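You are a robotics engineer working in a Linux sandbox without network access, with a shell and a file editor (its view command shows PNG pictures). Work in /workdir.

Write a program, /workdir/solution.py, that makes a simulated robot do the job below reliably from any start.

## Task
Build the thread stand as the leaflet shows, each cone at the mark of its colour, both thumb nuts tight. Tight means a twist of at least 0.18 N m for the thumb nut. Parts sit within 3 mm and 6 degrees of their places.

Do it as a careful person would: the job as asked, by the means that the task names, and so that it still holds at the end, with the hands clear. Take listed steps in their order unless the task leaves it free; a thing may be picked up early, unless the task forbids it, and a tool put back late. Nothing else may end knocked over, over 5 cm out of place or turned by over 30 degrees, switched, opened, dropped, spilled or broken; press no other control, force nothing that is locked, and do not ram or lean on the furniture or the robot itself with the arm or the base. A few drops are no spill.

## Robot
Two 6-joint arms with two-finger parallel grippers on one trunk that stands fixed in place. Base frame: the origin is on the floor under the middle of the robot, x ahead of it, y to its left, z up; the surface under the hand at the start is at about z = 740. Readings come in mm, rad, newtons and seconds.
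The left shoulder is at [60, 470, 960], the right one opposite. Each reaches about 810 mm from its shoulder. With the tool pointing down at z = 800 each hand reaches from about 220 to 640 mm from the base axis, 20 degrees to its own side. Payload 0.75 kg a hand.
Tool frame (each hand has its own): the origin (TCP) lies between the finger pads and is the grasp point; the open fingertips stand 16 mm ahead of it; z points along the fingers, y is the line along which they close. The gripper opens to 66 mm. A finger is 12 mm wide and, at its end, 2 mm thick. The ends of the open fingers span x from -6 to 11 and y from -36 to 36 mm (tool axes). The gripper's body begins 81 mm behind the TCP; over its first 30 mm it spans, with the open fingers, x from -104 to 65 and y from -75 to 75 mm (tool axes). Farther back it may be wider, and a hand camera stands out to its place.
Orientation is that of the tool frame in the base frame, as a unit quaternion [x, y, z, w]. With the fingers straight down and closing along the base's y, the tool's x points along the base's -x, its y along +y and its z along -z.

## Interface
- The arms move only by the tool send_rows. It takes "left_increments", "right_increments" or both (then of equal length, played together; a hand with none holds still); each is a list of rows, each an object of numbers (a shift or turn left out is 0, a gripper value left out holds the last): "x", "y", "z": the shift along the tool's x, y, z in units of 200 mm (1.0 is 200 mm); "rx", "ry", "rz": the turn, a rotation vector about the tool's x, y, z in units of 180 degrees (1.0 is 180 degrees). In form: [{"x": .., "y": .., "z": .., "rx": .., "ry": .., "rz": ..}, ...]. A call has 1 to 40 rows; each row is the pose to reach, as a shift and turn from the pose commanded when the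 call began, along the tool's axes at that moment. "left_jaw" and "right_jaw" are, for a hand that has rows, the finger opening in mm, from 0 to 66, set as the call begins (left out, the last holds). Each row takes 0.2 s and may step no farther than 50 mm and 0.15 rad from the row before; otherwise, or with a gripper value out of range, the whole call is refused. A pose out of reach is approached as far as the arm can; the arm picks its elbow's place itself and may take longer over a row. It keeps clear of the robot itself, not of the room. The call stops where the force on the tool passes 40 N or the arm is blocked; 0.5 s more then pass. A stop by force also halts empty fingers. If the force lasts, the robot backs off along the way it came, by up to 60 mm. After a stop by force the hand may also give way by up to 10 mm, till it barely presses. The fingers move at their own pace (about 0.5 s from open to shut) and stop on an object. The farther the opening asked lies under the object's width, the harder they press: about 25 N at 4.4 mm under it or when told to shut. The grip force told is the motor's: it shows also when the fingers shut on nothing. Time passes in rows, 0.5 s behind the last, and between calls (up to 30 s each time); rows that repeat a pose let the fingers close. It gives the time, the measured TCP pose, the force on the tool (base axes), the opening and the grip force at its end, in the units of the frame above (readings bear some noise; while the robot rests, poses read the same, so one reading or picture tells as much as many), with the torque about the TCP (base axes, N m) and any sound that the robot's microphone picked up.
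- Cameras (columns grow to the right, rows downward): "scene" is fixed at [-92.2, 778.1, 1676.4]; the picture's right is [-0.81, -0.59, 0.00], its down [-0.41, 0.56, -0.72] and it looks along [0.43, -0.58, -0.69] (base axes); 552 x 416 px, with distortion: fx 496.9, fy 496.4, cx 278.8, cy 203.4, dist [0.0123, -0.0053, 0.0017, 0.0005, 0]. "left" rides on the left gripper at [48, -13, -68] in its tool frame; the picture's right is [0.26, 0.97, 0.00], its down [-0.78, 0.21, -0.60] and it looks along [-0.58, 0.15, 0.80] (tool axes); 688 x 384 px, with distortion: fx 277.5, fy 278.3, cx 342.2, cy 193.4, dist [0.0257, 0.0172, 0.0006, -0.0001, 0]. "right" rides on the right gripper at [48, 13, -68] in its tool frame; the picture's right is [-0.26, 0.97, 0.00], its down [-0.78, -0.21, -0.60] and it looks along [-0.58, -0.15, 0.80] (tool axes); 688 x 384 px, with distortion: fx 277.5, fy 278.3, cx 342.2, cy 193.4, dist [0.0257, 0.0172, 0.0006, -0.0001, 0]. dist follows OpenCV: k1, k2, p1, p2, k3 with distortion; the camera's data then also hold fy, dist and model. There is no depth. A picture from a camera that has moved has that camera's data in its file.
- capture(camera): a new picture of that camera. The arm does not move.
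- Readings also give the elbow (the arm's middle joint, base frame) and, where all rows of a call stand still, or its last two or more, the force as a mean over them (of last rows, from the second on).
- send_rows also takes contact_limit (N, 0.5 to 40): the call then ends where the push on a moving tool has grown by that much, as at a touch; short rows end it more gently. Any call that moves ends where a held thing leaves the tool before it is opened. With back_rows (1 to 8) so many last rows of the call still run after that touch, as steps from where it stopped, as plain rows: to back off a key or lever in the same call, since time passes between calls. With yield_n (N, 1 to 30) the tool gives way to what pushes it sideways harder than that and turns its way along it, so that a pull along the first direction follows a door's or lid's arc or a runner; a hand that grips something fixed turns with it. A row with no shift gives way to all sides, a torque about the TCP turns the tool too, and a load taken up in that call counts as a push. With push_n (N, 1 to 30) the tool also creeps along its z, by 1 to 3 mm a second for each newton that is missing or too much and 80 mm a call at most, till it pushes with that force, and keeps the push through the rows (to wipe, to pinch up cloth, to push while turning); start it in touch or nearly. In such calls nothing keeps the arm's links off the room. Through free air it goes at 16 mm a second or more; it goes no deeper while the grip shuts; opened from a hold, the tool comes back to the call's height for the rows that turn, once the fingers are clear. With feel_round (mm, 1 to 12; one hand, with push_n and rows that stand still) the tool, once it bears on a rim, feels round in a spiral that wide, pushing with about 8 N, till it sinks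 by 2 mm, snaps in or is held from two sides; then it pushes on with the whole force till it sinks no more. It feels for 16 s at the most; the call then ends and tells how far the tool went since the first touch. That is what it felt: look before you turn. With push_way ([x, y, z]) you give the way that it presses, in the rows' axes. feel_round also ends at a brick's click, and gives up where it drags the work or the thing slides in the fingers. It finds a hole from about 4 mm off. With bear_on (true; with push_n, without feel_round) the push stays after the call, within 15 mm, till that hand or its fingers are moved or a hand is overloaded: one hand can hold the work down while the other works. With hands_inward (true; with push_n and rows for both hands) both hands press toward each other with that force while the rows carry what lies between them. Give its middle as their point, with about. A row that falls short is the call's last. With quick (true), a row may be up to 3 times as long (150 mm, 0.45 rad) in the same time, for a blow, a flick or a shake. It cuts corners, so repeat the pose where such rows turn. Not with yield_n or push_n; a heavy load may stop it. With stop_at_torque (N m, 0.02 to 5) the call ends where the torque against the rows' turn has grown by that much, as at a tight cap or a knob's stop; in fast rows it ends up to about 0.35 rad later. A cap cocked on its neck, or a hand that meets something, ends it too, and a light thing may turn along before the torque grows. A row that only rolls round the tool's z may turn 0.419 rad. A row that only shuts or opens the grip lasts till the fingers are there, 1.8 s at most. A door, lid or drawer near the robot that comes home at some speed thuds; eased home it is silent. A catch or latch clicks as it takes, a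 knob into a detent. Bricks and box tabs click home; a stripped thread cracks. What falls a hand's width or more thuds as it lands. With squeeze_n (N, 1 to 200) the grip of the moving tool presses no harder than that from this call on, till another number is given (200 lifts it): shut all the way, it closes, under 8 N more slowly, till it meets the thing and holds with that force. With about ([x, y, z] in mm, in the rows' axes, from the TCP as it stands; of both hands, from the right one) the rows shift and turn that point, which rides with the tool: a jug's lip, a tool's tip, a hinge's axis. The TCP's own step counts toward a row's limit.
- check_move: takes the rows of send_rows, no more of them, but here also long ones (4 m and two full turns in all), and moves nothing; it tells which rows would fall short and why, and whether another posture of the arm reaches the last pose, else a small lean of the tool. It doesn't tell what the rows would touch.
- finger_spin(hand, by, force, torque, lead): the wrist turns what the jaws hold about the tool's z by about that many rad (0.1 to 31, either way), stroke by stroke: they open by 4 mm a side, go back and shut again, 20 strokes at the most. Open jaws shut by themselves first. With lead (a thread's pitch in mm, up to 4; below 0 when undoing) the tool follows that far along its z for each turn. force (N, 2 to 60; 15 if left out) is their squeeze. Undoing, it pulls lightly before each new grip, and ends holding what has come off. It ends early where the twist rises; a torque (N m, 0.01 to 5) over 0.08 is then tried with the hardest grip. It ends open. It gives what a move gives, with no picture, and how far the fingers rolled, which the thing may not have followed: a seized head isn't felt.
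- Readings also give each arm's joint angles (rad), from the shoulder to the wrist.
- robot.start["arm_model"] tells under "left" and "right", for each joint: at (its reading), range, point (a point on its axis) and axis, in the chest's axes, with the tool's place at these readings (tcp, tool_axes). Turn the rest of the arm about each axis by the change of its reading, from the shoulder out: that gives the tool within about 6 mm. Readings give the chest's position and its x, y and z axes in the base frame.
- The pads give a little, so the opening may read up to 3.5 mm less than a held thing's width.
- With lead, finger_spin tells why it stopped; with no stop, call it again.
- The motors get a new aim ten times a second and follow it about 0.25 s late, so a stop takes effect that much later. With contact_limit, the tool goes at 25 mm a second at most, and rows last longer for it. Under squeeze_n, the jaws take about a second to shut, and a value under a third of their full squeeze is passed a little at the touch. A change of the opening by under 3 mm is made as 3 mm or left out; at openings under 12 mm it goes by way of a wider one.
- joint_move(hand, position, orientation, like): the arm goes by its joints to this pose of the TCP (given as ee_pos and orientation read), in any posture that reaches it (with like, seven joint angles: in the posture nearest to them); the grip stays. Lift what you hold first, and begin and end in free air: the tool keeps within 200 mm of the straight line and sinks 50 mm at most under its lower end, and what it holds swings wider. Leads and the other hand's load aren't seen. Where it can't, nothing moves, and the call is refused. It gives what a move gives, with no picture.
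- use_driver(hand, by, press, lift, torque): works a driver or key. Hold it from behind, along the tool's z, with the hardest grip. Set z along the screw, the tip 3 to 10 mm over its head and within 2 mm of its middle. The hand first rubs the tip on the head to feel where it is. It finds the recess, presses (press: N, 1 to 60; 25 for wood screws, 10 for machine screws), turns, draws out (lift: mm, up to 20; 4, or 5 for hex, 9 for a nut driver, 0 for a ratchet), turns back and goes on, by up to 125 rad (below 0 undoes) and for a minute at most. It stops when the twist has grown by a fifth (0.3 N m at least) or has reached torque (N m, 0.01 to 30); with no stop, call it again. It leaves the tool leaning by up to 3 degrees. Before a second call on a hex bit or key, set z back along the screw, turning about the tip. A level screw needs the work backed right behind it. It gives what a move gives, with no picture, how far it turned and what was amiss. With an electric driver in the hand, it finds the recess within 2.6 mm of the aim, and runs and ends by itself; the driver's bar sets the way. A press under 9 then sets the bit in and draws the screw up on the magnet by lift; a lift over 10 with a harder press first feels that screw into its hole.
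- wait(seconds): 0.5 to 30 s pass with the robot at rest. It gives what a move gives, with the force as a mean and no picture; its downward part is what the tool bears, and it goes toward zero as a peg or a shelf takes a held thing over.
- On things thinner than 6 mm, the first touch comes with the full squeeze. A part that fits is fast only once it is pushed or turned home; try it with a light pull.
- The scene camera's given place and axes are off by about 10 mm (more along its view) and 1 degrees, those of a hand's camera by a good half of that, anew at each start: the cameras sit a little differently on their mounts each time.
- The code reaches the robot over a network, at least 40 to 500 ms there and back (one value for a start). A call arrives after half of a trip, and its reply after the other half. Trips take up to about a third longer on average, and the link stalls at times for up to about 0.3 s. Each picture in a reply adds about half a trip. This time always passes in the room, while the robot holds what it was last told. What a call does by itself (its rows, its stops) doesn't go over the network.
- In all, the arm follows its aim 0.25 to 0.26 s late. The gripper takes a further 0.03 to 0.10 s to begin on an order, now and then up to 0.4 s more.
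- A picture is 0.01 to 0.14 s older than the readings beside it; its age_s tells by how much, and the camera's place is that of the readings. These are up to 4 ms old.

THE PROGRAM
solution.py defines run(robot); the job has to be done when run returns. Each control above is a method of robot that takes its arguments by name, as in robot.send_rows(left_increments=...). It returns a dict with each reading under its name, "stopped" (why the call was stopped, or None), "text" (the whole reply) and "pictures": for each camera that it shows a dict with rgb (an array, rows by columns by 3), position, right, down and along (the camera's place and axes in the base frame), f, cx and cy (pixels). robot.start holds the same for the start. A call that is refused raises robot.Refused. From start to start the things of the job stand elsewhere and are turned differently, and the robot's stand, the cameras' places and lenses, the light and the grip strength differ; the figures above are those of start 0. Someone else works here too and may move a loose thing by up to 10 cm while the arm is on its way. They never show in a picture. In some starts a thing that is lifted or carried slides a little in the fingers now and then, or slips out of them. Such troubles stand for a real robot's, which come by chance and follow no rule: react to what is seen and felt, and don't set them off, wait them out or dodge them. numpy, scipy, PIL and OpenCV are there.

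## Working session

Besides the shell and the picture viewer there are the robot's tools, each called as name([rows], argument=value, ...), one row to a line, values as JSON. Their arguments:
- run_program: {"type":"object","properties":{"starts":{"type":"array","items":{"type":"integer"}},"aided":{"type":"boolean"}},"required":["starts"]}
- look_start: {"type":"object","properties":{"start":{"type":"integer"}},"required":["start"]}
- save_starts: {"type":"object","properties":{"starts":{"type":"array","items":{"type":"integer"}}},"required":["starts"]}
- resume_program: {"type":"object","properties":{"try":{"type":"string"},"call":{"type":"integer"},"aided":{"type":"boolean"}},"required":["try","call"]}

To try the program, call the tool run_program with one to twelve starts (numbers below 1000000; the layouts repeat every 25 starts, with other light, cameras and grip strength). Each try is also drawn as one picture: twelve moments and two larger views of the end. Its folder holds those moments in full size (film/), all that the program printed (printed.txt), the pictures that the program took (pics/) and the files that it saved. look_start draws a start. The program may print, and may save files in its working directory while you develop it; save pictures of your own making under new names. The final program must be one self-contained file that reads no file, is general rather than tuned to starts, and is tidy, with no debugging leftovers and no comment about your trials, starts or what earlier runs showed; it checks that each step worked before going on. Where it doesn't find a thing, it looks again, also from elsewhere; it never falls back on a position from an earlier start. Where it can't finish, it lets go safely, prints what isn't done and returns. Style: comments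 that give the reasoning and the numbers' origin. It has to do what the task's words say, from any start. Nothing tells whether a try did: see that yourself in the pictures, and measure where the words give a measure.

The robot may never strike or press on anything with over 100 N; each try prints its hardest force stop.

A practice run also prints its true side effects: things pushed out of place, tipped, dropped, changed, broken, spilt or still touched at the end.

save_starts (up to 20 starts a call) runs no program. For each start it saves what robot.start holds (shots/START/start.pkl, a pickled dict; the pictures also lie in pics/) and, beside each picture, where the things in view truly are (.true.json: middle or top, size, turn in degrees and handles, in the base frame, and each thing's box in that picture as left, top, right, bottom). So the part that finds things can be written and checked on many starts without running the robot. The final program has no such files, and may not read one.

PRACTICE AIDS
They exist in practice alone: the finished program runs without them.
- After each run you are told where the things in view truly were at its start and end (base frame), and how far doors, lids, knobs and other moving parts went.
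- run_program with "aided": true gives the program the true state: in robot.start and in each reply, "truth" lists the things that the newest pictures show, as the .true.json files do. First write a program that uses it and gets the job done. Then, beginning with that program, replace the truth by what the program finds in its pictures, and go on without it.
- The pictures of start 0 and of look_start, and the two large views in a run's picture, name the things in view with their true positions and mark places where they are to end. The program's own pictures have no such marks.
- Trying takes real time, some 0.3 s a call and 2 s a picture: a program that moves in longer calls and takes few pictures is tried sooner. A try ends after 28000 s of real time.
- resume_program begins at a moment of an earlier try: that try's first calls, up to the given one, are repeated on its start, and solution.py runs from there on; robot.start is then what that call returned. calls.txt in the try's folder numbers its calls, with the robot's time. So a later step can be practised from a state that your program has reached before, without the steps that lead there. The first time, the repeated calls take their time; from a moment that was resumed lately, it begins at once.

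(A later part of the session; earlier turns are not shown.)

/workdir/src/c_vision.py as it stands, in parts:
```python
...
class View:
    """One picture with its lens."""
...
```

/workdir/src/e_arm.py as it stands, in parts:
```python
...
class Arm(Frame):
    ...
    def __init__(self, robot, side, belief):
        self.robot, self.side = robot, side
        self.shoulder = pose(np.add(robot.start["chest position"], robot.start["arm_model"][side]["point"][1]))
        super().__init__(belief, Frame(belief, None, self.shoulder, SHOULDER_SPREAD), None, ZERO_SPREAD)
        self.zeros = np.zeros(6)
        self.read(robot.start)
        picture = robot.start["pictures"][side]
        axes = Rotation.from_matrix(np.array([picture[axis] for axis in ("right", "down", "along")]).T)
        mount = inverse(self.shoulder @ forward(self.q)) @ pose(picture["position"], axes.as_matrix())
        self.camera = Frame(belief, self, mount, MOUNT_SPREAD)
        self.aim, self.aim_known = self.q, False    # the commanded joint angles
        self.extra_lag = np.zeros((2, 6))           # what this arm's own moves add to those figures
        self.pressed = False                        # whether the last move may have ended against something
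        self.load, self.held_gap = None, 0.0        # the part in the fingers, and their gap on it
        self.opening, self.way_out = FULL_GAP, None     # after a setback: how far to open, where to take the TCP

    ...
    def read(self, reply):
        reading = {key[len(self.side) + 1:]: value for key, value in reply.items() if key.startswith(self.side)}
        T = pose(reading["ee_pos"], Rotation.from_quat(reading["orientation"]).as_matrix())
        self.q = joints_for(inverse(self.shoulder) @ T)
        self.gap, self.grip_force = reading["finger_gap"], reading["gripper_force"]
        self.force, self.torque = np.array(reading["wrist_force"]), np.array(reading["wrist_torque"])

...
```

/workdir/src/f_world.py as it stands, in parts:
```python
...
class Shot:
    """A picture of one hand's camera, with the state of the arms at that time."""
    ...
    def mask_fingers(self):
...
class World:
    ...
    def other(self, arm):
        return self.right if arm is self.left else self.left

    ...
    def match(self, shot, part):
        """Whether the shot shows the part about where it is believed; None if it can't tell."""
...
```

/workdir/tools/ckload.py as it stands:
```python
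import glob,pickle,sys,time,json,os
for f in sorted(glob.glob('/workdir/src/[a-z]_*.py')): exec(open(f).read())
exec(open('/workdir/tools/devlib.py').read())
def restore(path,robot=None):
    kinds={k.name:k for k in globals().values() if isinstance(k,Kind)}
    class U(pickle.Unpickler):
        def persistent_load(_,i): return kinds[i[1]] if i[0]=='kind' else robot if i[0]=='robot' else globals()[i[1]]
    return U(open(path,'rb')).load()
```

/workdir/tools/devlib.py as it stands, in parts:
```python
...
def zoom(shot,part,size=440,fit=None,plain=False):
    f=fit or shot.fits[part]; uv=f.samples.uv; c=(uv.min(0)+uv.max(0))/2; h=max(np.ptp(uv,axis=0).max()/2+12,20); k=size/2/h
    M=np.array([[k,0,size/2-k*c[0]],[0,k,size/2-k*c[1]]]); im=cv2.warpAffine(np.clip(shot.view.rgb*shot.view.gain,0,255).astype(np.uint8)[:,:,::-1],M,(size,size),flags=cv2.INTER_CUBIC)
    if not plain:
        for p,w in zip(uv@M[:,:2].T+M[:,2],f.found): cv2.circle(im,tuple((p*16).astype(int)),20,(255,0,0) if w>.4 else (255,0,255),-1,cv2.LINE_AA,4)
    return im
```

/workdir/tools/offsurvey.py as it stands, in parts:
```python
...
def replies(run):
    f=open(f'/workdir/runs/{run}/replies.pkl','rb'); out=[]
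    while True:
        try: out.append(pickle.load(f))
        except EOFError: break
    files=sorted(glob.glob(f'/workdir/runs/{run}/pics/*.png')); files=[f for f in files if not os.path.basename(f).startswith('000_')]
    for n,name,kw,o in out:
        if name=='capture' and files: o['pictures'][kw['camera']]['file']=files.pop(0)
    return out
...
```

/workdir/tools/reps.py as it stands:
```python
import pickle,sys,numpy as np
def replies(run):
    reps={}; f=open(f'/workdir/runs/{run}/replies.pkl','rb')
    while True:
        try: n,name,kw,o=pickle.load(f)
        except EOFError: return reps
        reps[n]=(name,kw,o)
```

View /workdir/v/m.png

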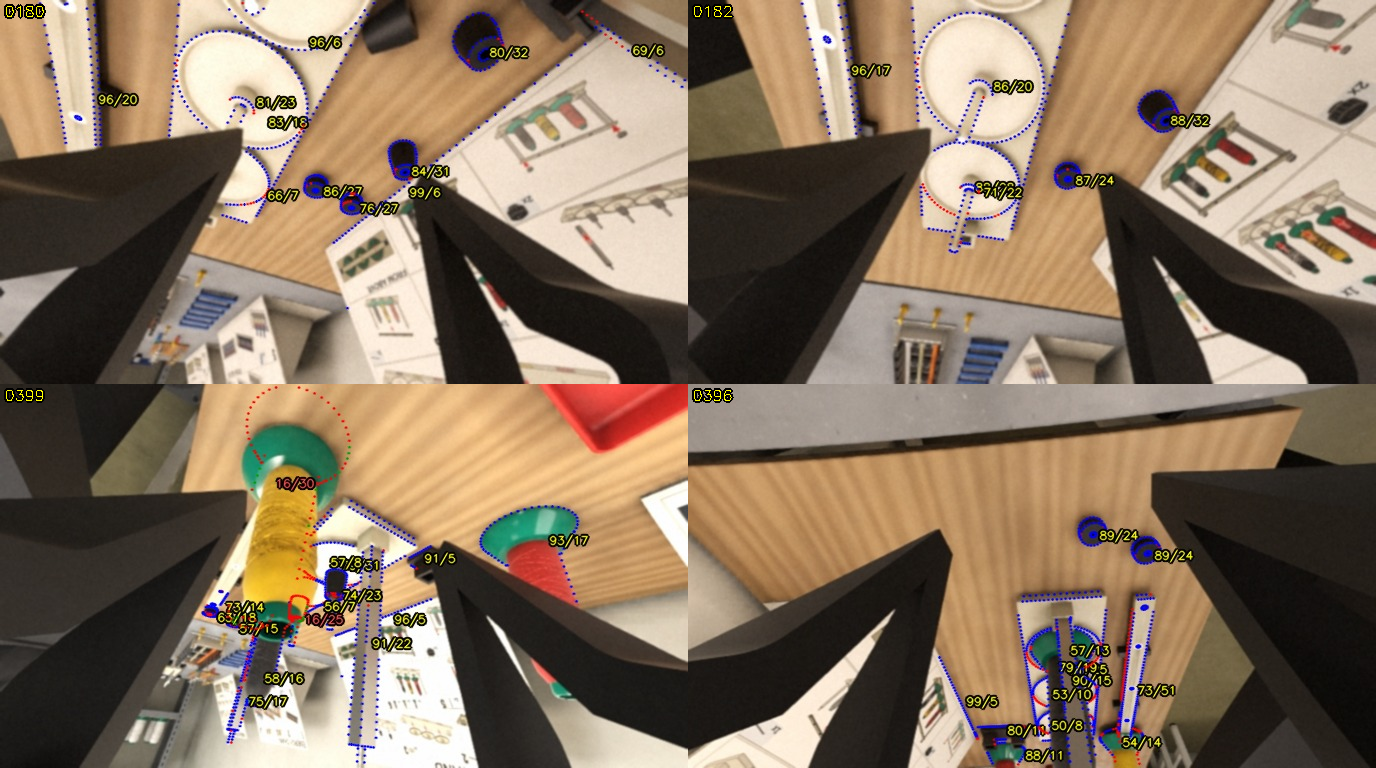

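```bash
cd /workdir; cat >> tools/ckload.py <<'E'
exec(open('/workdir/tools/reps.py').read())
_RC={}
def load_shot(run,n,w=None):
    """the world just before look n, and that shot"""
    if run not in _RC:
        reps=replies(run); pics=[p for p in sorted(glob.glob(f'/workdir/runs/{run}/pics/*.png'),key=lambda p:int(os.path.basename(p).split('_')[0])) if not os.path.basename(p).startswith('000')]
        _RC[run]=reps,dict(zip([k for k in sorted(reps) if reps[k][0]=='capture'],pics))
    reps,pics=_RC[run]; w0=restore(f'/workdir/runs/{run}/lk/{n:04d}.pkl'); side=reps[n][1]['camera']; arm=getattr(w0,side)
    pic=dict(reps[n][2]['pictures'][side]); pic['rgb']=cv2.imread(pics[n])[:,:,::-1]
    sh=Shot(arm,arm.q,w0.other(arm),View(pic)); sh.mask_fingers(); sh.n=n; sh.truth=reps[n][2].get('truth')
    if w: sh.arm=getattr(w,side)
    return w or w0,sh
E
cat > /tmp/nutz.py <<'E'
exec(open('/workdir/tools/ckload.py').read())
import re
out=[]
for run in ('017_start1','017_start2','017_start6','017_start9'):
    ns=[int(re.search(r'#(\d+)',l).group(1)) for l in open(f'/workdir/runs/{run}/log.txt') if 'thumb*' in l]
    for n in (ns[0],ns[len(ns)//2],ns[-1]) if run!='017_start9' else (306,311,ns[-1]):
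        w,sh=load_shot(run,n); p=sh.arm.load; r=w.match(sh,p)
        f=sh.fits[p]; sh.view.rgb=255*(sh.view.rgb/255)**.5; sh.view.gain=1
        im=zoom(sh,p,330); cv2.putText(im,f'{run[-1]} {n} {f.support:.2f}',(3,14),0,.5,(0,255,255)); out.append(im)
cv2.imwrite('/workdir/v/m.png',np.vstack([np.hstack(out[k:k+4]) for k in (0,4,8)]))
E
python /tmp/nutz.py
```

```text
(no output)
```

View /workdir/v/m.png

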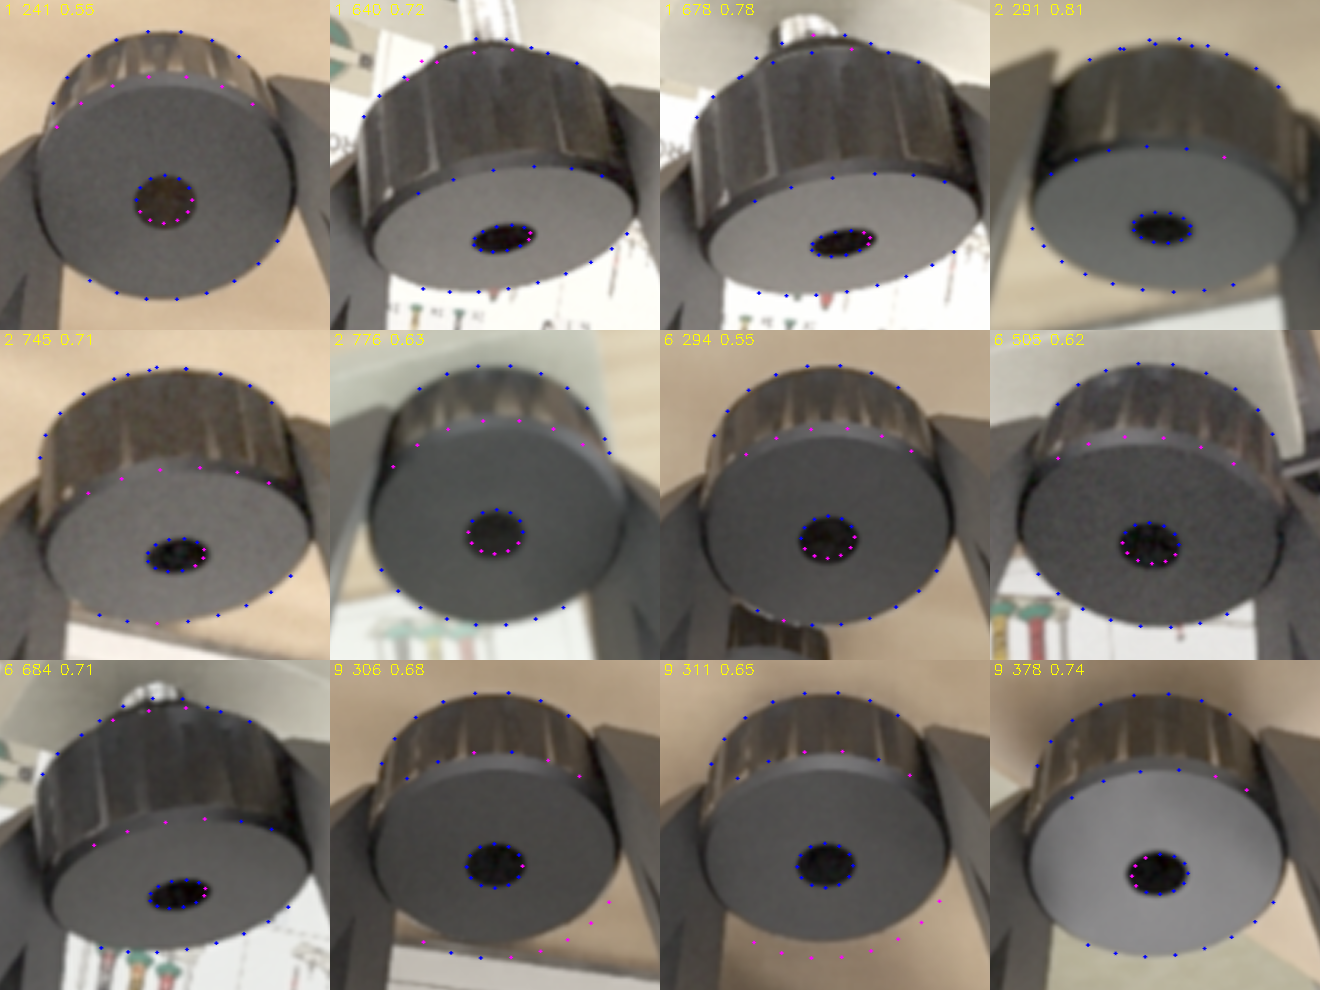

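```bash
cd /workdir; ls; wc -l src/*; cat src/a_geometry.py src/b_shapes.py
```

```text
old
pics
runs
shots
solution.py
src
start0
tools
v
   153 src/a_geometry.py
   299 src/b_shapes.py
   192 src/c_vision.py
    73 src/d_belief.py
   200 src/e_arm.py
   352 src/f_world.py
   233 src/g_plan.py
   295 src/h_handle.py
   260 src/i_job.py
  2057 total
import contextlib
import itertools

import cv2
import numpy as np
from scipy.sparse.csgraph import dijkstra
from scipy.spatial.distance import cdist
from scipy.spatial.transform import Rotation


# ----------------------------------------------------------------------------
# Poses and the arm's kinematics.  Lengths are mm, angles rad, poses 4 x 4.
# ----------------------------------------------------------------------------

TABLE_Z = 740.0
UP = np.array([0.0, 0.0, 1.0])
DEG = np.pi / 180

# Link lengths and joint ranges as robot.start["arm_model"] gives them.  Elbow and
# wrist stay bent a little: straight (0.196 and 0 rad), they would lose a freedom.
UPPER_ARM = np.array([59.55, 0.0, 300.0])
FOREARM = 300.0
WRIST_TO_TCP = 199.8
JOINT_LOW = np.array([-3.054, -1.815, 0.27, -3.054, 0.12, -3.054])
JOINT_HIGH = np.array([3.054, 1.222, 3.107, 3.054, 2.199, 3.054])


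def unit(v):
    return v / np.maximum(np.linalg.norm(v, axis=-1, keepdims=True), 1e-12)


def wrap(angle, period=2 * np.pi):
    return (angle + period / 2) % period - period / 2


def turn(axis, angle):
    """Rotation matrices about base axis 0, 1 or 2; angle may be an array."""
    c, s = np.cos(angle), np.sin(angle)
    i, j = (axis + 1) % 3, (axis + 2) % 3
    R = np.zeros(np.shape(angle) + (3, 3))
    R[..., axis, axis] = 1
    R[..., i, i], R[..., i, j], R[..., j, i], R[..., j, j] = c, -s, s, c
    return R


def pose(p=(0, 0, 0), R=np.eye(3)):
    p, R = np.asarray(p, float), np.asarray(R)
    T = np.zeros(np.broadcast_shapes(p.shape[:-1], R.shape[:-2]) + (4, 4))
    T[..., :3, :3], T[..., :3, 3], T[..., 3, 3] = R, p, 1
    return T


def inverse(T):
    Rt = np.swapaxes(T[..., :3, :3], -1, -2)
    return pose(-(Rt @ T[..., :3, 3:])[..., 0], Rt)


def apply(T, points):
    return np.asarray(points, float) @ np.swapaxes(T[..., :3, :3], -1, -2) + (
        T[:3, 3] if T.ndim == 2 else T[..., None, :3, 3])


def twist(v):
    """The pose that lies a small shift v[:3] and turn v[3:] from the origin."""
    return pose(v[:3], Rotation.from_rotvec(v[3:]).as_matrix())


def untwist(T):
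    return np.r_[T[:3, 3], Rotation.from_matrix(T[:3, :3]).as_rotvec()]


def adjoint(T):
    """Carries a twist from the frame T to the frame in which T is given."""
    R = T[:3, :3]
    return np.block([[R, np.cross(T[:3, 3], R.T).T], [np.zeros((3, 3)), R]])


def shifted(T, by):
    return pose(T[..., :3, 3] + by, T[..., :3, :3])


def raised(T, height):
    return shifted(T, np.multiply.outer(height, UP))


def backed(T, distance):
    """A tool pose, drawn back along its fingers."""
    return T @ pose(np.multiply.outer(distance, -UP))


def standing(x, y, z, yaw=0.0):
    return pose(np.stack(np.broadcast_arrays(x, y, z), -1), turn(2, yaw))


def yaw_of(T):
    return np.arctan2(T[1, 0], T[0, 0])


def tilt_of(T):
    return np.arccos(np.clip(T[2, 2], -1, 1))


def leaning(azimuth, lean):
    """Tool axes with the closing line level and the fingers pointing down,
    leaned toward the azimuth.  The camera is on the side they lean away from."""
    return turn(2, azimuth) @ turn(1, np.pi - np.asarray(lean))


def link_poses(q):
    """Elbow, wrist and tool pose in the shoulder's frame, for joint angles (..., 6)."""
    upper = turn(2, q[..., 0]) @ turn(1, q[..., 1])
    fore = upper @ turn(1, q[..., 2])
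    tool = fore @ turn(2, q[..., 3]) @ turn(1, q[..., 4]) @ turn(2, q[..., 5])
    elbow = upper @ UPPER_ARM
    wrist = elbow + FOREARM * fore[..., 2]
    return elbow, wrist, pose(wrist + WRIST_TO_TCP * tool[..., 2], tool)


def forward(q):
    return link_poses(q)[2]


def joints_for(T):
    """Joint angles for tool poses in the shoulder's frame, with the wrist pitched
    down.  Beyond the reach the arm comes out straight, which is out of range."""
    w = T[..., :3, 3] - WRIST_TO_TCP * T[..., :3, 2]
    upper, crank = np.linalg.norm(UPPER_ARM), np.arctan2(UPPER_ARM[0], UPPER_ARM[2])
    bend = np.arccos(np.clip(((w * w).sum(-1) - upper ** 2 - FOREARM ** 2) / (2 * upper * FOREARM), -1, 1))
    waist = np.arctan2(w[..., 1], w[..., 0])
    shoulder = (np.arctan2(np.hypot(w[..., 0], w[..., 1]), w[..., 2]) - crank
                - np.arctan2(FOREARM * np.sin(bend), upper + FOREARM * np.cos(bend)))
    fore = turn(2, waist) @ turn(1, shoulder + bend + crank)
    M = np.swapaxes(fore, -1, -2) @ T[..., :3, :3]
    return np.stack([waist, shoulder, bend + crank, np.arctan2(M[..., 1, 2], M[..., 0, 2]),
                     np.arccos(np.clip(M[..., 2, 2], -1, 1)),
                     np.arctan2(M[..., 2, 1], -M[..., 2, 0])], -1)


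def in_range(q, margin=0.0):
    return ((q > JOINT_LOW + margin) & (q < JOINT_HIGH - margin)).all(-1)


def jacobian(q):
    """The tool's twist, in its own frame, for each joint's turn."""
    moved = inverse(forward(q)) @ forward(q + 1e-4 * np.eye(6))
    return np.c_[moved[:, :3, 3], Rotation.from_matrix(moved[:, :3, :3]).as_rotvec()].T / 1e-4


def polyline(corners, count):
    """count points on each leg of a line through the corners, with the last corner."""
    corners = np.asarray(corners, float)
    legs = [np.linspace(a, b, count, endpoint=False) for a, b in zip(corners, corners[1:])]
    return np.vstack(legs + [corners[-1:]])
# ----------------------------------------------------------------------------
# Shapes: the edges that a camera can find on a part, and its solid bodies.
# ----------------------------------------------------------------------------

# How a face differs from what lies across its edge, as weights on R, G, B.
# White parts beat the wood most in blue, green ones fall short of it in red.
WHITE = (0.0, 0.2, 0.8)
LIT = (0.33, 0.34, 0.33)
DARK = (-0.45, -0.4, -0.15)
GREEN = (-1.0, 0.0, 0.0)
ANY = (0.0, 0.0, 0.0)       # a change of colour, either way


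class Shape:
    """Edges are kept as samples.  Each lies between a main face and a second
    one.  It is an outline where one of them is seen and a crease where both are."""

    def __init__(self):
        self.parts = []         # sampled edges
        self.flanks = []        # cone flanks, whose outline depends on the view
        self.boxes = []         # (low corner, high corner)
        self.drums = []         # (x, y, z low, z high, r low, r high)

    def add_edge(self, points, tangent, main, second, outline, crease):
        n = len(points)
        looks = [np.full(3, np.nan) if look is None else look for look in (outline, crease)]
        self.parts.append([np.broadcast_to(np.asarray(a, float), (n, 3))
                           for a in (points, tangent, main, second, *looks)])

    def line(self, a, b, main, second, outline, crease=None, step=4.0):
        a, b = np.array(a, float), np.array(b, float)
        n = int(np.clip(round(np.linalg.norm(b - a) / step), 4, 48))
        t = np.linspace(0.5, n - 0.5, n)[:, None] / n * 0.9 + 0.05
        self.add_edge(a + t * (b - a), unit(b - a), unit(np.array(main, float)),
                      unit(np.array(second, float)), outline, crease)

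    def ring(self, r, z, main, second, outline, crease=None, at=(0, 0), n=24):
        """A level circle; the faces' normals are given as (outward, upward).
        Each quarter counts as an edge of its own."""
        for a in np.split((np.arange(n) + 0.5) * 2 * np.pi / n, 4):
            out = np.c_[np.cos(a), np.sin(a), 0 * a]
            self.add_edge(r * out + (*at, z), np.cross(UP, out), unit(main[0] * out + main[1] * UP),
                          unit(second[0] * out + second[1] * UP), outline, crease)

    def frame(self, half_x, half_y, z, up, outline, crease=None, at=(0, 0), hole=False, step=4.0):
        """The four edges of a level face that looks up (1) or down (-1), or of a hole in it."""
        corners = np.array([(1, 1), (-1, 1), (-1, -1), (1, -1), (1, 1)]) * (half_x, half_y)
        for a, b in zip(corners, corners[1:]):
            wall = unit(np.r_[a + b, 0.0]) * (-1 if hole else 1)
            self.line((*(a + at), z), (*(b + at), z), up * UP, wall, outline, crease, step)

    def uprights(self, half_x, half_y, low, high, outline, crease, at=(0, 0), step=4.0):
        for sx, sy in ((1, 1), (-1, 1), (-1, -1), (1, -1)):
            x, y = at[0] + sx * half_x, at[1] + sy * half_y
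            self.line((x, y, low), (x, y, high), (sx, 0, 0), (0, sy, 0), outline, crease, step)

    def drum(self, low, high, r_low, r_high, look=None, at=(0, 0), n=6):
        self.drums.append((*at, low, high, r_low, r_high))
        if look is not None:
            self.flanks.append((*at, low, high, r_low, r_high, look, n))

    def box(self, half_x, half_y, low, high, at=(0, 0)):
        self.boxes.append((np.array([at[0] - half_x, at[1] - half_y, low]),
                           np.array([at[0] + half_x, at[1] + half_y, high])))

    def edges(self, eye):
        """The samples as seen from eye: points, tangents, a direction into the
        face that is seen, its look (NaN if the edge is hidden) and edge numbers."""
        points, tangent, main, second, outline, crease = (np.vstack(a) for a in zip(*self.parts))
        group = np.repeat(np.arange(len(self.parts)), [len(p[0]) for p in self.parts])
        ray = unit(eye - points)
        facing = np.c_[(main * ray).sum(1), (second * ray).sum(1)]
        sees_main, sees_second = (facing > 0.02).T
        # A face seen nearly edge-on puts two edges too close together to tell apart.
        look = np.where((sees_main & sees_second)[:, None], crease, outline)
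        look[~(sees_main | sees_second)] = np.nan
        own, other = (np.where(sees_main[:, None], a, b) for a, b in ((main, second), (second, main)))
        into = unit((own * other).sum(1)[:, None] * own - other)
        found = [(points, tangent, into, look, group)]
        for x, y, low, high, r_low, r_high, look, n in self.flanks:
            slope = (r_high - r_low) / (high - low)
            cosine = (r_low + slope * (eye[2] - low)) / max(np.hypot(eye[0] - x, eye[1] - y), 1e-6)
            z = np.linspace(low, high, 2 * n + 1)[1::2, None]
            for way in (1, -1):
                a = np.arctan2(eye[1] - y, eye[0] - x) + way * np.arccos(np.clip(cosine, -1, 1))
                out = np.array([np.cos(a), np.sin(a), 0])
                found.append(((x, y, 0) + (r_low + slope * (z - low)) * out + z * UP,
                              np.tile(unit(UP + slope * out), (n, 1)), np.tile(-out, (n, 1)),
                              np.tile(look if abs(cosine) < 0.97 else (np.nan,) * 3, (n, 1)),
                              np.full(n, len(self.parts) + len(found))))
        return [np.concatenate(a) for a in zip(*found)]

    def hides(self, eye, points, margin):
        """Whether the body, grown by margin, cuts the lines from eye to points."""
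        way = points - eye
        way = np.where(np.abs(way) < 1e-9, 1e-9, way)
        end = 1 - 1.5 / np.linalg.norm(way, axis=1)     # an edge does not hide itself
        hidden = np.zeros(len(points), bool)
        for low, high in self.boxes:
            a, b = (low - margin - eye) / way, (high + margin - eye) / way
            hidden |= np.maximum(np.minimum(a, b).max(1), 0) < np.minimum(np.maximum(a, b).min(1), end)
        for x, y, low, high, r_low, r_high in self.drums:
            a, b = (low - margin - eye[2]) / way[:, 2], (high + margin - eye[2]) / way[:, 2]
            start, stop = np.maximum(np.minimum(a, b), 0), np.minimum(np.maximum(a, b), end)
            slope = (r_high - r_low) / (high - low)
            r, dr, off = r_low + margin + slope * (eye[2] - low), slope * way[:, 2], eye[:2] - (x, y)
            square = (way[:, :2] ** 2).sum(1) - dr ** 2
            linear = way[:, :2] @ off - r * dr
            nearest = np.clip(-linear / np.where(square > 1e-9, square, 1e-9), start, np.maximum(stop, start))
            inside = [square * t * t + 2 * linear * t + off @ off - r * r < 0 for t in (start, stop, nearest)]
            hidden |= (start < stop) & np.any(inside, 0)
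        return hidden

    def distance(self, points):
        """From points (n x 3) to the nearest solid body; below 0 inside it."""
        beyond = [np.maximum(low - points, points - high) for low, high in self.boxes]
        for x, y, low, high, r_low, r_high in self.drums:
            radius = np.interp(points[:, 2], (low, high), (r_low, r_high))
            slant = (high - low) / np.hypot(high - low, r_high - r_low)
            beyond.append(np.c_[(np.hypot(points[:, 0] - x, points[:, 1] - y) - radius) * slant,
                                np.maximum(low - points[:, 2], points[:, 2] - high)])
        return np.min([np.linalg.norm(np.maximum(b, 0), axis=1) + np.minimum(b.max(1), 0) for b in beyond], 0)

    def hulls(self):
        """For each solid body, the points whose convex hull it is."""
        circle = turn(2, np.arange(12) * np.pi / 6)[:, :, 0]
        return ([np.array(list(itertools.product(*zip(low, high)))) for low, high in self.boxes]
                + [np.vstack([r_low * circle + (x, y, low), r_high * circle + (x, y, high)])
                   for x, y, low, high, r_low, r_high in self.drums])


# The parts, measured in calibrated close-ups.  Each stands on z = 0 with its middle
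# on the z axis; the foot's and the bar's length lies along y.
SPINDLES = (110.0, 0.0, -110.0)
SOCKETS = (187.0, -187.0)
PLATE_TOP, SOCKET_TOP, SPINDLE_TOP = 14.2, 38.8, 115.0
HUB_TOP, HOLDER_TOP, NUT_TOP = 20.5, 33.8, 18.3
POST_SHOULDER, POST_TOP = 215.0, 237.0
BAR_TOP, REST_TOP, RACK_FLOOR = 7.8, 14.0, 8.0
RACK_SLOTS = (30.0, -30.0)
BENCH_FRONT = -405.0        # from the leaflet's lower edge
TOP, BOTTOM, OUTSIDE, INSIDE = (0, 1), (0, -1), (1, 0), (-1, 0)


def foot_shape():
    s = Shape()
    s.box(57.9, 204.8, 0, PLATE_TOP)
    s.frame(57.9, 204.8, PLATE_TOP, 1, WHITE, WHITE, step=6)
    s.frame(57.9, 204.8, 4.3, -1, WHITE, step=9)
    for y in SPINDLES:
        s.drum(PLATE_TOP, SPINDLE_TOP - 2, 4, 4, ANY, (0, y), n=12)
        s.ring(3.2, SPINDLE_TOP - 1, TOP, OUTSIDE, WHITE, None, (0, y), n=8)
        for way in (1, -1):     # the ends of the colour mark on the front face
            end = y + 22 * way
            s.line((-57.9, end, 6.3), (-57.9, end, 12.2), (-1, 0, 0), (0.1, -way, 0), WHITE, WHITE, step=10)
    for y in SOCKETS:
        s.box(14, 14, PLATE_TOP, SOCKET_TOP - 3, (0, y))
        s.frame(9.5, 9.5, SOCKET_TOP - 2.5, 1, None, LIT, (0, y), hole=True, step=3)
    return s


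def dish_shape():
    s = Shape()
    s.drum(0, 3, 52.5, 52.5)
    s.drum(3, HUB_TOP, 10.5, 10.5)
    s.ring(53.7, 7.9, TOP, (1, -0.3), WHITE, WHITE, n=72)
    s.ring(10.5, HUB_TOP, TOP, OUTSIDE, None, LIT)
    s.ring(4.3, HUB_TOP, TOP, INSIDE, LIT, LIT, n=16)
    return s


def holder_shape():
    s = Shape()
    s.drum(0, 12, 14, 14, DARK, n=3)
    s.drum(12, HOLDER_TOP, 14, 10.8, DARK)
    s.ring(14, 0, BOTTOM, OUTSIDE, DARK)
    s.ring(14, 12, (1, 0.2), OUTSIDE, DARK)
    s.ring(10.8, HOLDER_TOP, TOP, (1, 0.2), DARK, LIT)
    s.ring(3.9, HOLDER_TOP, TOP, INSIDE, LIT, LIT, n=12)
    return s


def nut_shape():
    s = Shape()
    s.drum(0, 6, 8, 8)
    s.drum(6, NUT_TOP, 13.7, 13.7, DARK, n=4)
    s.ring(8, 0, BOTTOM, OUTSIDE, DARK, n=16)
    s.ring(13.4, 6, BOTTOM, OUTSIDE, DARK)
    s.ring(13.4, NUT_TOP, TOP, OUTSIDE, DARK, LIT)
    s.ring(2.9, NUT_TOP, TOP, INSIDE, LIT, LIT, n=12)
    return s


def post_shape():
    s = Shape()
    s.box(8, 8, 0, POST_SHOULDER)
    s.drum(POST_SHOULDER, POST_TOP - 1, 2.8, 2.8, ANY, n=5)
    for low, high in ((2, 70), (70, 140), (140, POST_SHOULDER)):
        s.uprights(8, 8, low, high, ANY, ANY, step=6)
    s.frame(8, 8, 0, -1, ANY, step=3)
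    s.frame(8, 8, POST_SHOULDER, 1, ANY, ANY, step=3)
    return s


def cone_shape():
    s = Shape()
    s.drum(0.3, 32, 46, 25.4, GREEN)
    s.drum(32, 141, 23.4, 23.4, ANY, n=14)
    s.drum(141, 164, 23.4, 15)
    s.drum(164, 174, 13.5, 11.3, GREEN, n=3)
    s.ring(46, 0.3, (1, 1), BOTTOM, GREEN, n=48)
    s.ring(9.2, 173.7, TOP, INSIDE, LIT, LIT, n=16)
    return s


def bar_shape():
    s = Shape()
    s.box(12, 201.9, 0, BAR_TOP)
    s.frame(12, 201.9, BAR_TOP, 1, WHITE, WHITE)
    s.frame(12, 201.9, 0, -1, WHITE, step=8)
    for y in SOCKETS:
        s.ring(3.4, BAR_TOP, TOP, INSIDE, WHITE, WHITE, (0, y), n=12)
    for y in SPINDLES:
        s.ring(2, BAR_TOP, TOP, INSIDE, WHITE, WHITE, (0, y), n=8)
    return s


def rack_shape():
    """The black block in which the posts wait."""
    s = Shape()
    s.box(52, 22, 0, RACK_FLOOR)
    s.frame(52, 22, RACK_FLOOR, 1, DARK)
    s.frame(52, 22, 0, -1, DARK)
    for x in RACK_SLOTS:
        s.box(14, 14, RACK_FLOOR, 32, (x, 0))
    return s


def rests_shape():
    """The two black blocks on which the bar waits."""
    s = Shape()
    for y in (70, -70):
        s.box(24, 16, 0, REST_TOP, (0, y))
    return s


def leaflet_shape():
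    """An A3 sheet that leans back by 28 degrees from its lower edge; its body is a stair."""
    s = Shape()
    face, top = turn(1, 28 * DEG) @ (-1, 0, 0), turn(1, 28 * DEG) @ (0, 0, 297)
    s.line((0, -210, 1), (0, 210, 1), face, -UP, WHITE, step=10)
    for y in (210, -210):
        s.line((0, y, 1), top / 2 + (0, y, 0), face, (40, y, 0), ANY, ANY, step=10)
    for x, _, z in np.arange(6)[:, None] / 6 * top:
        s.box(80 - x / 2, 210, z, z + top[2] / 6, (82 + x / 2, 0))
    return s


def surroundings_shape():
    """What to keep clear of, measured from the middle of the leaflet's lower edge."""
    s = Shape()
    for x, y, top in (((BENCH_FRONT, 600), (-2000, 2000), 0),   # the bench
                      ((-900, -460), (-2000, 2000), 95),        # the robot's platform
                      ((200, 600), (-2000, 2000), 900),         # the wall
                      ((-265, -115), (385, 540), 30),           # the left neighbour's tray,
                      ((-410, 0), (480, 1500), 40),             # small parts,
                      ((-280, 0), (540, 1500), 140),            # work
                      ((-45, 200), (385, 1500), 300),           # and leaflet
                      ((-410, 200), (-1500, -420), 60),         # the right neighbour's parts
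                      ((-20, 200), (-1500, -480), 300)):        # and leaflet
        s.box(np.ptp(x) / 2, np.ptp(y) / 2, -200, top, (np.mean(x), np.mean(y)))
    return s


def fingers_shape(gap):
    """The fingers' outline in the tool frame, as the hand's camera sees it."""
    s = Shape()
    for way in (1, -1):
        g = way * gap / 2
        s.line((8.1, g, 16), (-1.8, g, 16), (0, -way, 0), (0, 0, 1), DARK, step=1.5)
        s.line((-1.8, g, 16), (-21.9, g + 5.55 * way, -40), (0, -way, 0), (-1, 0, 0.25), DARK, step=2.5)
        s.line((8.1, g + 1.9 * way, 16), (14.4, g + 15.9 * way, -16), (1, 0, 0.25), (0, way, 0.4), DARK, step=1.5)
    return s


def hand_spheres(gap):
    """Spheres (x, y, z, r) that fill the hand, in the tool frame.  The sizes follow the
    task's figures and pictures of one hand by the other."""
    g = gap / 2
    rods = [[(0, 0, -105, 27), (0, 0, -200, 34)],                   # motor and wrist
            [(-45, 0, -115, 14), (-80, 0, -110, 28)],               # bracket with its box
            [(54, -14, -76, 14), (54, 14, -76, 14)],                # camera
            [(-8, -48, -84, 19), (-8, 48, -84, 19)], [(6, -48, -84, 19), (6, 48, -84, 19)]]     # rail
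    for way in (1, -1):
        for x in (-13, 10):
            rods.append([(x / 4 + 2, way * (g + 9), -10, 7), (x, way * (g + 17), -45, 12),
                         (x, way * (g + 22), -72, 15)])
        rods.append([(3, way * (g + 1), 16, 0), (3, way * (g + 4), 2, 0)])    # the tips, as points
    return np.vstack([polyline(rod, max(1, round(np.linalg.norm(np.subtract(*rod[:2])) / 22))) for rod in rods])
```

```bash
cd /workdir; cat src/c_vision.py src/d_belief.py
```

```text
# ----------------------------------------------------------------------------
# Fitting a shape's edges to one picture.
# ----------------------------------------------------------------------------

class Samples:
    """Edge samples in a picture: pixel, unit normal into the face seen, look,
    weight, depth, and the pixel's change for a twist of the part (n x 2 x 6)."""

    def __init__(self, uv, normal, look, group, depth, motion):
        self.uv, self.normal, self.look, self.depth, self.motion = uv, normal, look, depth, motion
        self.across = np.einsum("nij,ni->nj", motion, normal)
        self.group = np.unique(group, return_inverse=True)[1]
        # Samples closer than about 2 px share their noise, and all samples of one
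        # edge share its bias (blur, shadow, rounded corners: 0.25 px and 0.2 mm).
        self.count = np.bincount(self.group)[self.group]
        length = np.array([np.ptp(uv[self.group == g], axis=0).max() for g in range(self.group.max() + 1)])
        self.free = np.minimum(self.count, 1 + length[self.group] / 2)
        self.share = np.sqrt(self.free) / self.count    # an edge counts with the root of its length
        self.share[(look == 0).all(1)] *= 0.6           # an edge of either sign is met by chance more often


class View:
    """One picture with its lens."""

    def __init__(self, picture):
        self.rgb = cv2.GaussianBlur(picture["rgb"].astype(np.float32), (0, 0), 0.7)
        self.height, self.width = self.rgb.shape[:2]
        self.focal = np.array([picture["f"], picture.get("fy", picture["f"])])
        self.centre = np.array([picture["cx"], picture["cy"]])
        self.dist = np.asarray(picture.get("dist", np.zeros(5)), float)
        self.clear = np.ones((self.height, self.width), np.uint8)   # 0 where the own fingers are
        # Contrast is judged against the picture's own brightness.
        self.gain = 170.0 / max(np.percentile(self.rgb[::4, ::4].mean(2), 85), 40.0)

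    def pixels(self, points):
        """Camera-frame points to pixels, with OpenCV's distortion model."""
        xy = points[..., :2] / np.maximum(points[..., 2:], 1e-3)
        x, y = xy[..., 0], xy[..., 1]
        r = np.minimum(x * x + y * y, 4.0)
        k1, k2, p1, p2, k3 = self.dist
        radial = 1 + r * (k1 + r * (k2 + r * k3))
        return self.centre + self.focal * np.stack([x * radial + 2 * p1 * x * y + p2 * (r + 2 * x * x),
                                                    y * radial + p1 * (r + 2 * y * y) + 2 * p2 * x * y], -1)

    def shows(self, uv, border=3):
        u, v = np.round(np.clip(uv, -1, 1e4)).astype(int).T
        inside = (u >= border) & (u < self.width - border) & (v >= border) & (v < self.height - border)
        return (inside & (self.clear[np.where(inside, v, 0), np.where(inside, u, 0)] > 0)).T

    def colours(self, uv):
        flat = np.clip(uv, -1, 1e4).reshape(-1, 2).astype(np.float32)
        rows = -(-len(flat) // 1024)                    # remap takes at most 32767 a side
        grid = np.resize(flat, (rows, 1024, 2))
        out = cv2.remap(self.rgb, grid, None, cv2.INTER_LINEAR, borderMode=cv2.BORDER_REPLICATE)
        return out.reshape(-1, 3)[:len(flat)].reshape(uv.shape[:-1] + (3,))

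    def samples(self, shape, T, hidden=None):
        """The edges of a shape at pose T (camera frame) that this picture can show."""
        eye = inverse(T)[:3, 3]
        points, tangent, into, look, group = shape.edges(eye)
        seen = apply(T, points)
        keep = np.flatnonzero(~np.isnan(look[:, 0]) & (seen[:, 2] > 15) & self.shows(self.pixels(seen)))
        keep = keep[~shape.hides(eye, points[keep], -0.4)]
        if hidden is not None and len(keep):
            keep = keep[~hidden(seen[keep])]
        if len(keep) < 6:
            return None
        points, seen, uv = points[keep], seen[keep], self.pixels(seen[keep])
        shift = np.stack([self.pixels(seen + 0.01 * axis) - uv for axis in T[:3, :3].T], -1) / 0.01
        along = unit(np.einsum("nij,nj->ni", shift, tangent[keep]))
        normal = np.c_[-along[:, 1], along[:, 0]]
        normal *= np.where(np.einsum("nij,nj,ni->n", shift, into[keep], normal) < 0, -1, 1)[:, None]
        motion = np.concatenate([shift, np.cross(points[:, None], shift)], -1)
        return Samples(uv, normal, look[keep], group[keep], seen[:, 2], motion)

    def strength(self, step, look):
        """0 to 1: how well a colour step per pixel agrees with an edge's look.
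        The cameras' grain alone gives steps of up to about 1.5."""
        step = step * self.gain
        size = np.where((look == 0).all(-1), np.sqrt((step * step).mean(-1)), (step * look).sum(-1))
        return np.maximum(size - 1.5, 0) / (np.abs(size) + 5), size

    def profiles(self, s, reach, pitch):
        """Edge strength along each sample's normal, from -reach to reach pixels."""
        t = np.arange(-np.ceil(reach / pitch) - 1, np.ceil(reach / pitch) + 2) * pitch
        line = s.uv[:, None] + t[:, None] * s.normal[:, None]
        side = (s.normal[:, ::-1] * (-1, 1))[:, None]
        colour = sum(self.colours(line + k * side) for k in (-1, 0, 1)) / 3
        strength, size = self.strength((colour[:, 2:] - colour[:, :-2]) / (2 * pitch), s.look[:, None])
        return t[1:-1], strength * self.shows(line[:, 1:-1], 1), size

    def slide(self, s, root, prior):
        """The best twist among those that mainly shift the part in the picture."""
        to_shift = s.motion.mean(0) @ root
        reach = np.minimum(3.5 * np.linalg.norm(to_shift, axis=1), 120)
        pitch = max(1.5, np.sqrt(reach.prod()) / 30)
        grid = np.stack(np.meshgrid(*(np.arange(-(r // pitch), r // pitch + 1) * pitch for r in reach)), -1)
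        z = grid.reshape(-1, 2) @ np.linalg.pinv(to_shift, 1e-3).T
        z = z[(z * z).sum(1) < 3.6 ** 2]
        few = np.unique(np.linspace(0, len(s.uv) - 1, 70).astype(int))
        uv = s.uv[few] + np.einsum("nij,hj->hni", s.motion[few] @ root, z)
        width = max(1.5, pitch)
        step = (self.colours(uv + width * s.normal[few]) - self.colours(uv - width * s.normal[few])) / 4
        strength = np.where(self.shows(uv), self.strength(step, s.look[few])[0], 0.2)
        return z[np.argmax(strength @ s.share[few] * len(s.uv) / len(few) - prior * (z * z).sum(1))]

    def shake(self, s, root, start, spread, prior):
        """Cross-entropy search over all six freedoms, on ever sharper edge profiles."""
        across = s.across @ root
        reach = np.clip(3 * np.sqrt(np.einsum("ni,ij,nj->n", across, spread, across)).max(), 4, 45)
        t, strength, _ = self.profiles(s, reach, 1.0)
        strength = strength.astype(np.float32)
        random, mean = np.random.default_rng(0), np.zeros(6)
        for _ in range(8):
            size = np.sqrt(np.einsum("ni,ij,nj->n", across, spread, across).mean())
            if size < 0.5:
                break
            wide = 2 * int(size / 3) + 1
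            soft = cv2.blur(cv2.dilate(strength, np.ones((1, wide), np.uint8)), (wide, 1))
            z = mean + random.standard_normal((700, 6)) @ matrix_root(spread).T
            index = np.clip(np.round(z @ across.T - t[0]), 0, len(t) - 1).astype(int)
            score = soft[np.arange(len(across)), index] @ s.share - prior * ((start + z) ** 2).sum(1)
            best = z[np.argsort(-score)[:25]]
            mean, spread = best.mean(0), 1.3 * np.cov(best.T) + 0.03 * spread
        return start + mean

    def nearest_edges(self, s, reach):
        """For each sample the offset to the likeliest edge near it, and its strength."""
        t, strength, size = self.profiles(s, reach + 1, 0.5)
        peak = (size[:, 1:-1] >= size[:, :-2]) & (size[:, 1:-1] > size[:, 2:])
        score = np.where(peak, strength[:, 1:-1] * np.exp(-2 * (t[1:-1] / reach) ** 2), 0)
        rows, k = np.arange(len(score)), score.argmax(1) + 1
        before, at, after = size[rows, k - 1], size[rows, k], size[rows, k + 1]
        offset = t[k] + np.clip(0.25 * (before - after) / np.minimum(before - 2 * at + after, -1e-6), -0.5, 0.5)
        return offset, strength[rows, k] * (score.max(1) > 0)

    def fit(self, shape, T, covariance, hidden=None):
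        """Fits a shape that is expected at T, with this covariance of its twist."""
        root, prior = matrix_root(covariance), 0.15
        s = self.samples(shape, T, hidden)
        if s is None:
            return None
        z, spread = np.zeros(6), np.eye(6)
        to_shift = s.motion.mean(0) @ root
        rest = np.eye(6) - np.linalg.pinv(to_shift, 1e-3) @ to_shift
        wobble, unslid = (np.sqrt(((s.across @ root @ m) ** 2).sum(1).mean()) for m in (spread, rest))
        if wobble > 2 and wobble > 2.5 * unslid:
            z = self.slide(s, root, prior)
            spread = rest + (np.eye(6) - rest) * (max(1.0, unslid) / wobble) ** 2
            s = self.samples(shape, T @ twist(root @ z), hidden)
        if s is not None and wobble > 0.8:
            z = self.shake(s, root, z, spread, prior)
        for reach in (3.0, 2.2, 2.0):
            s = self.samples(shape, T @ twist(root @ z), hidden)
            if s is None:
                return None
            offset, strength = self.nearest_edges(s, reach)
            noise = 0.2 * s.count / s.free + s.count * (0.25 ** 2 + (0.2 * self.focal[0] / s.depth) ** 2)
            across, step = s.across @ root, np.zeros(6)
            for _ in range(4):
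                miss = offset - across @ step
                weight = np.minimum(2 * strength, 1) / (1 + (2.5 * miss / reach) ** 2) ** 2 / noise
                step = np.linalg.solve(across.T @ (weight[:, None] * across) + np.eye(6),
                                       across.T @ (weight * offset) - z)
            z = z + step
        found = np.minimum(3 * strength, 1) * np.exp(-(miss / 1.3) ** 2)
        return Fit(T @ twist(root @ z), s, weight, offset - across @ step, found)


class Fit:
    """pose: in the camera frame.  information, pull: the normal equations of a twist
    from it.  support: the share of the edges found.  amount: how much edge was in view."""

    def __init__(self, T, samples, weight, miss, found):
        self.pose, self.samples, self.found = T, samples, found
        self.information = samples.across.T @ (weight[:, None] * samples.across)
        self.pull = samples.across.T @ (weight * miss)
        self.amount = samples.share.sum()
        self.support = found @ samples.share / self.amount

    def pull_from(self, T):
        return self.pull + self.information @ untwist(inverse(T) @ self.pose)

    def evidence(self, T, covariance):
        """The log likelihood of the edges found, were the part at T with this covariance."""
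        pull, widening = self.pull_from(T), np.eye(6) + self.information @ covariance
        return (pull @ covariance @ np.linalg.solve(widening, pull) - np.linalg.slogdet(widening)[1]) / 2


def matrix_root(covariance):
    values, vectors = np.linalg.eigh(covariance)
    return vectors * np.sqrt(np.maximum(values, 1e-14))
# ----------------------------------------------------------------------------
# What is known of all poses: one extended Kalman filter.
# ----------------------------------------------------------------------------

def spread(shift=0.0, lift=0.0, tilt=0.0, yaw=0.0):
    """The covariance of a twist: deviations in mm along and across z, and in degrees."""
    return np.diag([shift, shift, lift, tilt * DEG, tilt * DEG, yaw * DEG]) ** 2


class Belief:
    """The joint covariance of the errors of all frames.  The arms' calibration is
    part of it, so every picture of a known part also improves that."""

    def __init__(self):
        self.frames = []
        self.covariance = np.zeros((0, 0))

    def enrol(self, frame):
        self.frames.append(frame)
        self.covariance = np.pad(self.covariance, (0, 6))
        return slice(len(self.covariance) - 6, len(self.covariance))

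    def update(self, H, information, pull, noise):
        """Takes in normal equations for the twist H @ errors + noise."""
        reach = self.covariance @ H.T
        gain = reach @ np.linalg.inv(np.eye(6) + information @ (H @ reach + noise))
        step = gain @ pull
        self.covariance -= gain @ information @ reach.T
        self.covariance = (self.covariance + self.covariance.T) / 2
        for frame in self.frames:
            frame.correct(step[frame.block])


class Frame:
    """A pose relative to a parent frame (None: the room), with its error in the filter."""

    def __init__(self, belief, parent, local, covariance):
        self.belief, self.block = belief, belief.enrol(self)
        self.put(parent, local, covariance)

    def put(self, parent, local, covariance):
        """Sets the frame anew and forgets what was known of it."""
        self.parent, self.local, self.prior = parent, local, covariance
        self.belief.covariance[self.block] = self.belief.covariance[:, self.block] = 0
        self.loosen(covariance)

    def loosen(self, covariance):
        self.belief.covariance[self.block, self.block] += covariance

    def correct(self, step):
        self.local = self.local @ twist(step)

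    def rename(self, T):
        """Makes the pose T of this frame the frame itself, keeping what is known of it."""
        carry, covariance = adjoint(inverse(T)), self.belief.covariance
        covariance[self.block] = carry @ covariance[self.block]
        covariance[:, self.block] = covariance[:, self.block] @ carry.T
        self.local = self.local @ T

    def locate(self, parent=None):
        """The pose in the room, and its twist for each error of the filter."""
        if parent is None:
            parent = self.parent.locate() if self.parent else (np.eye(4), np.zeros((6, len(self.belief.covariance))))
        J = adjoint(inverse(self.local)) @ parent[1]
        J[:, self.block] += np.eye(6)
        return parent[0] @ self.local, J

    @property
    def pose(self):
        return self.parent.pose @ self.local if self.parent else self.local

    def rides_on(self, other):
        return self is other or self.parent is not None and self.parent.rides_on(other)
```

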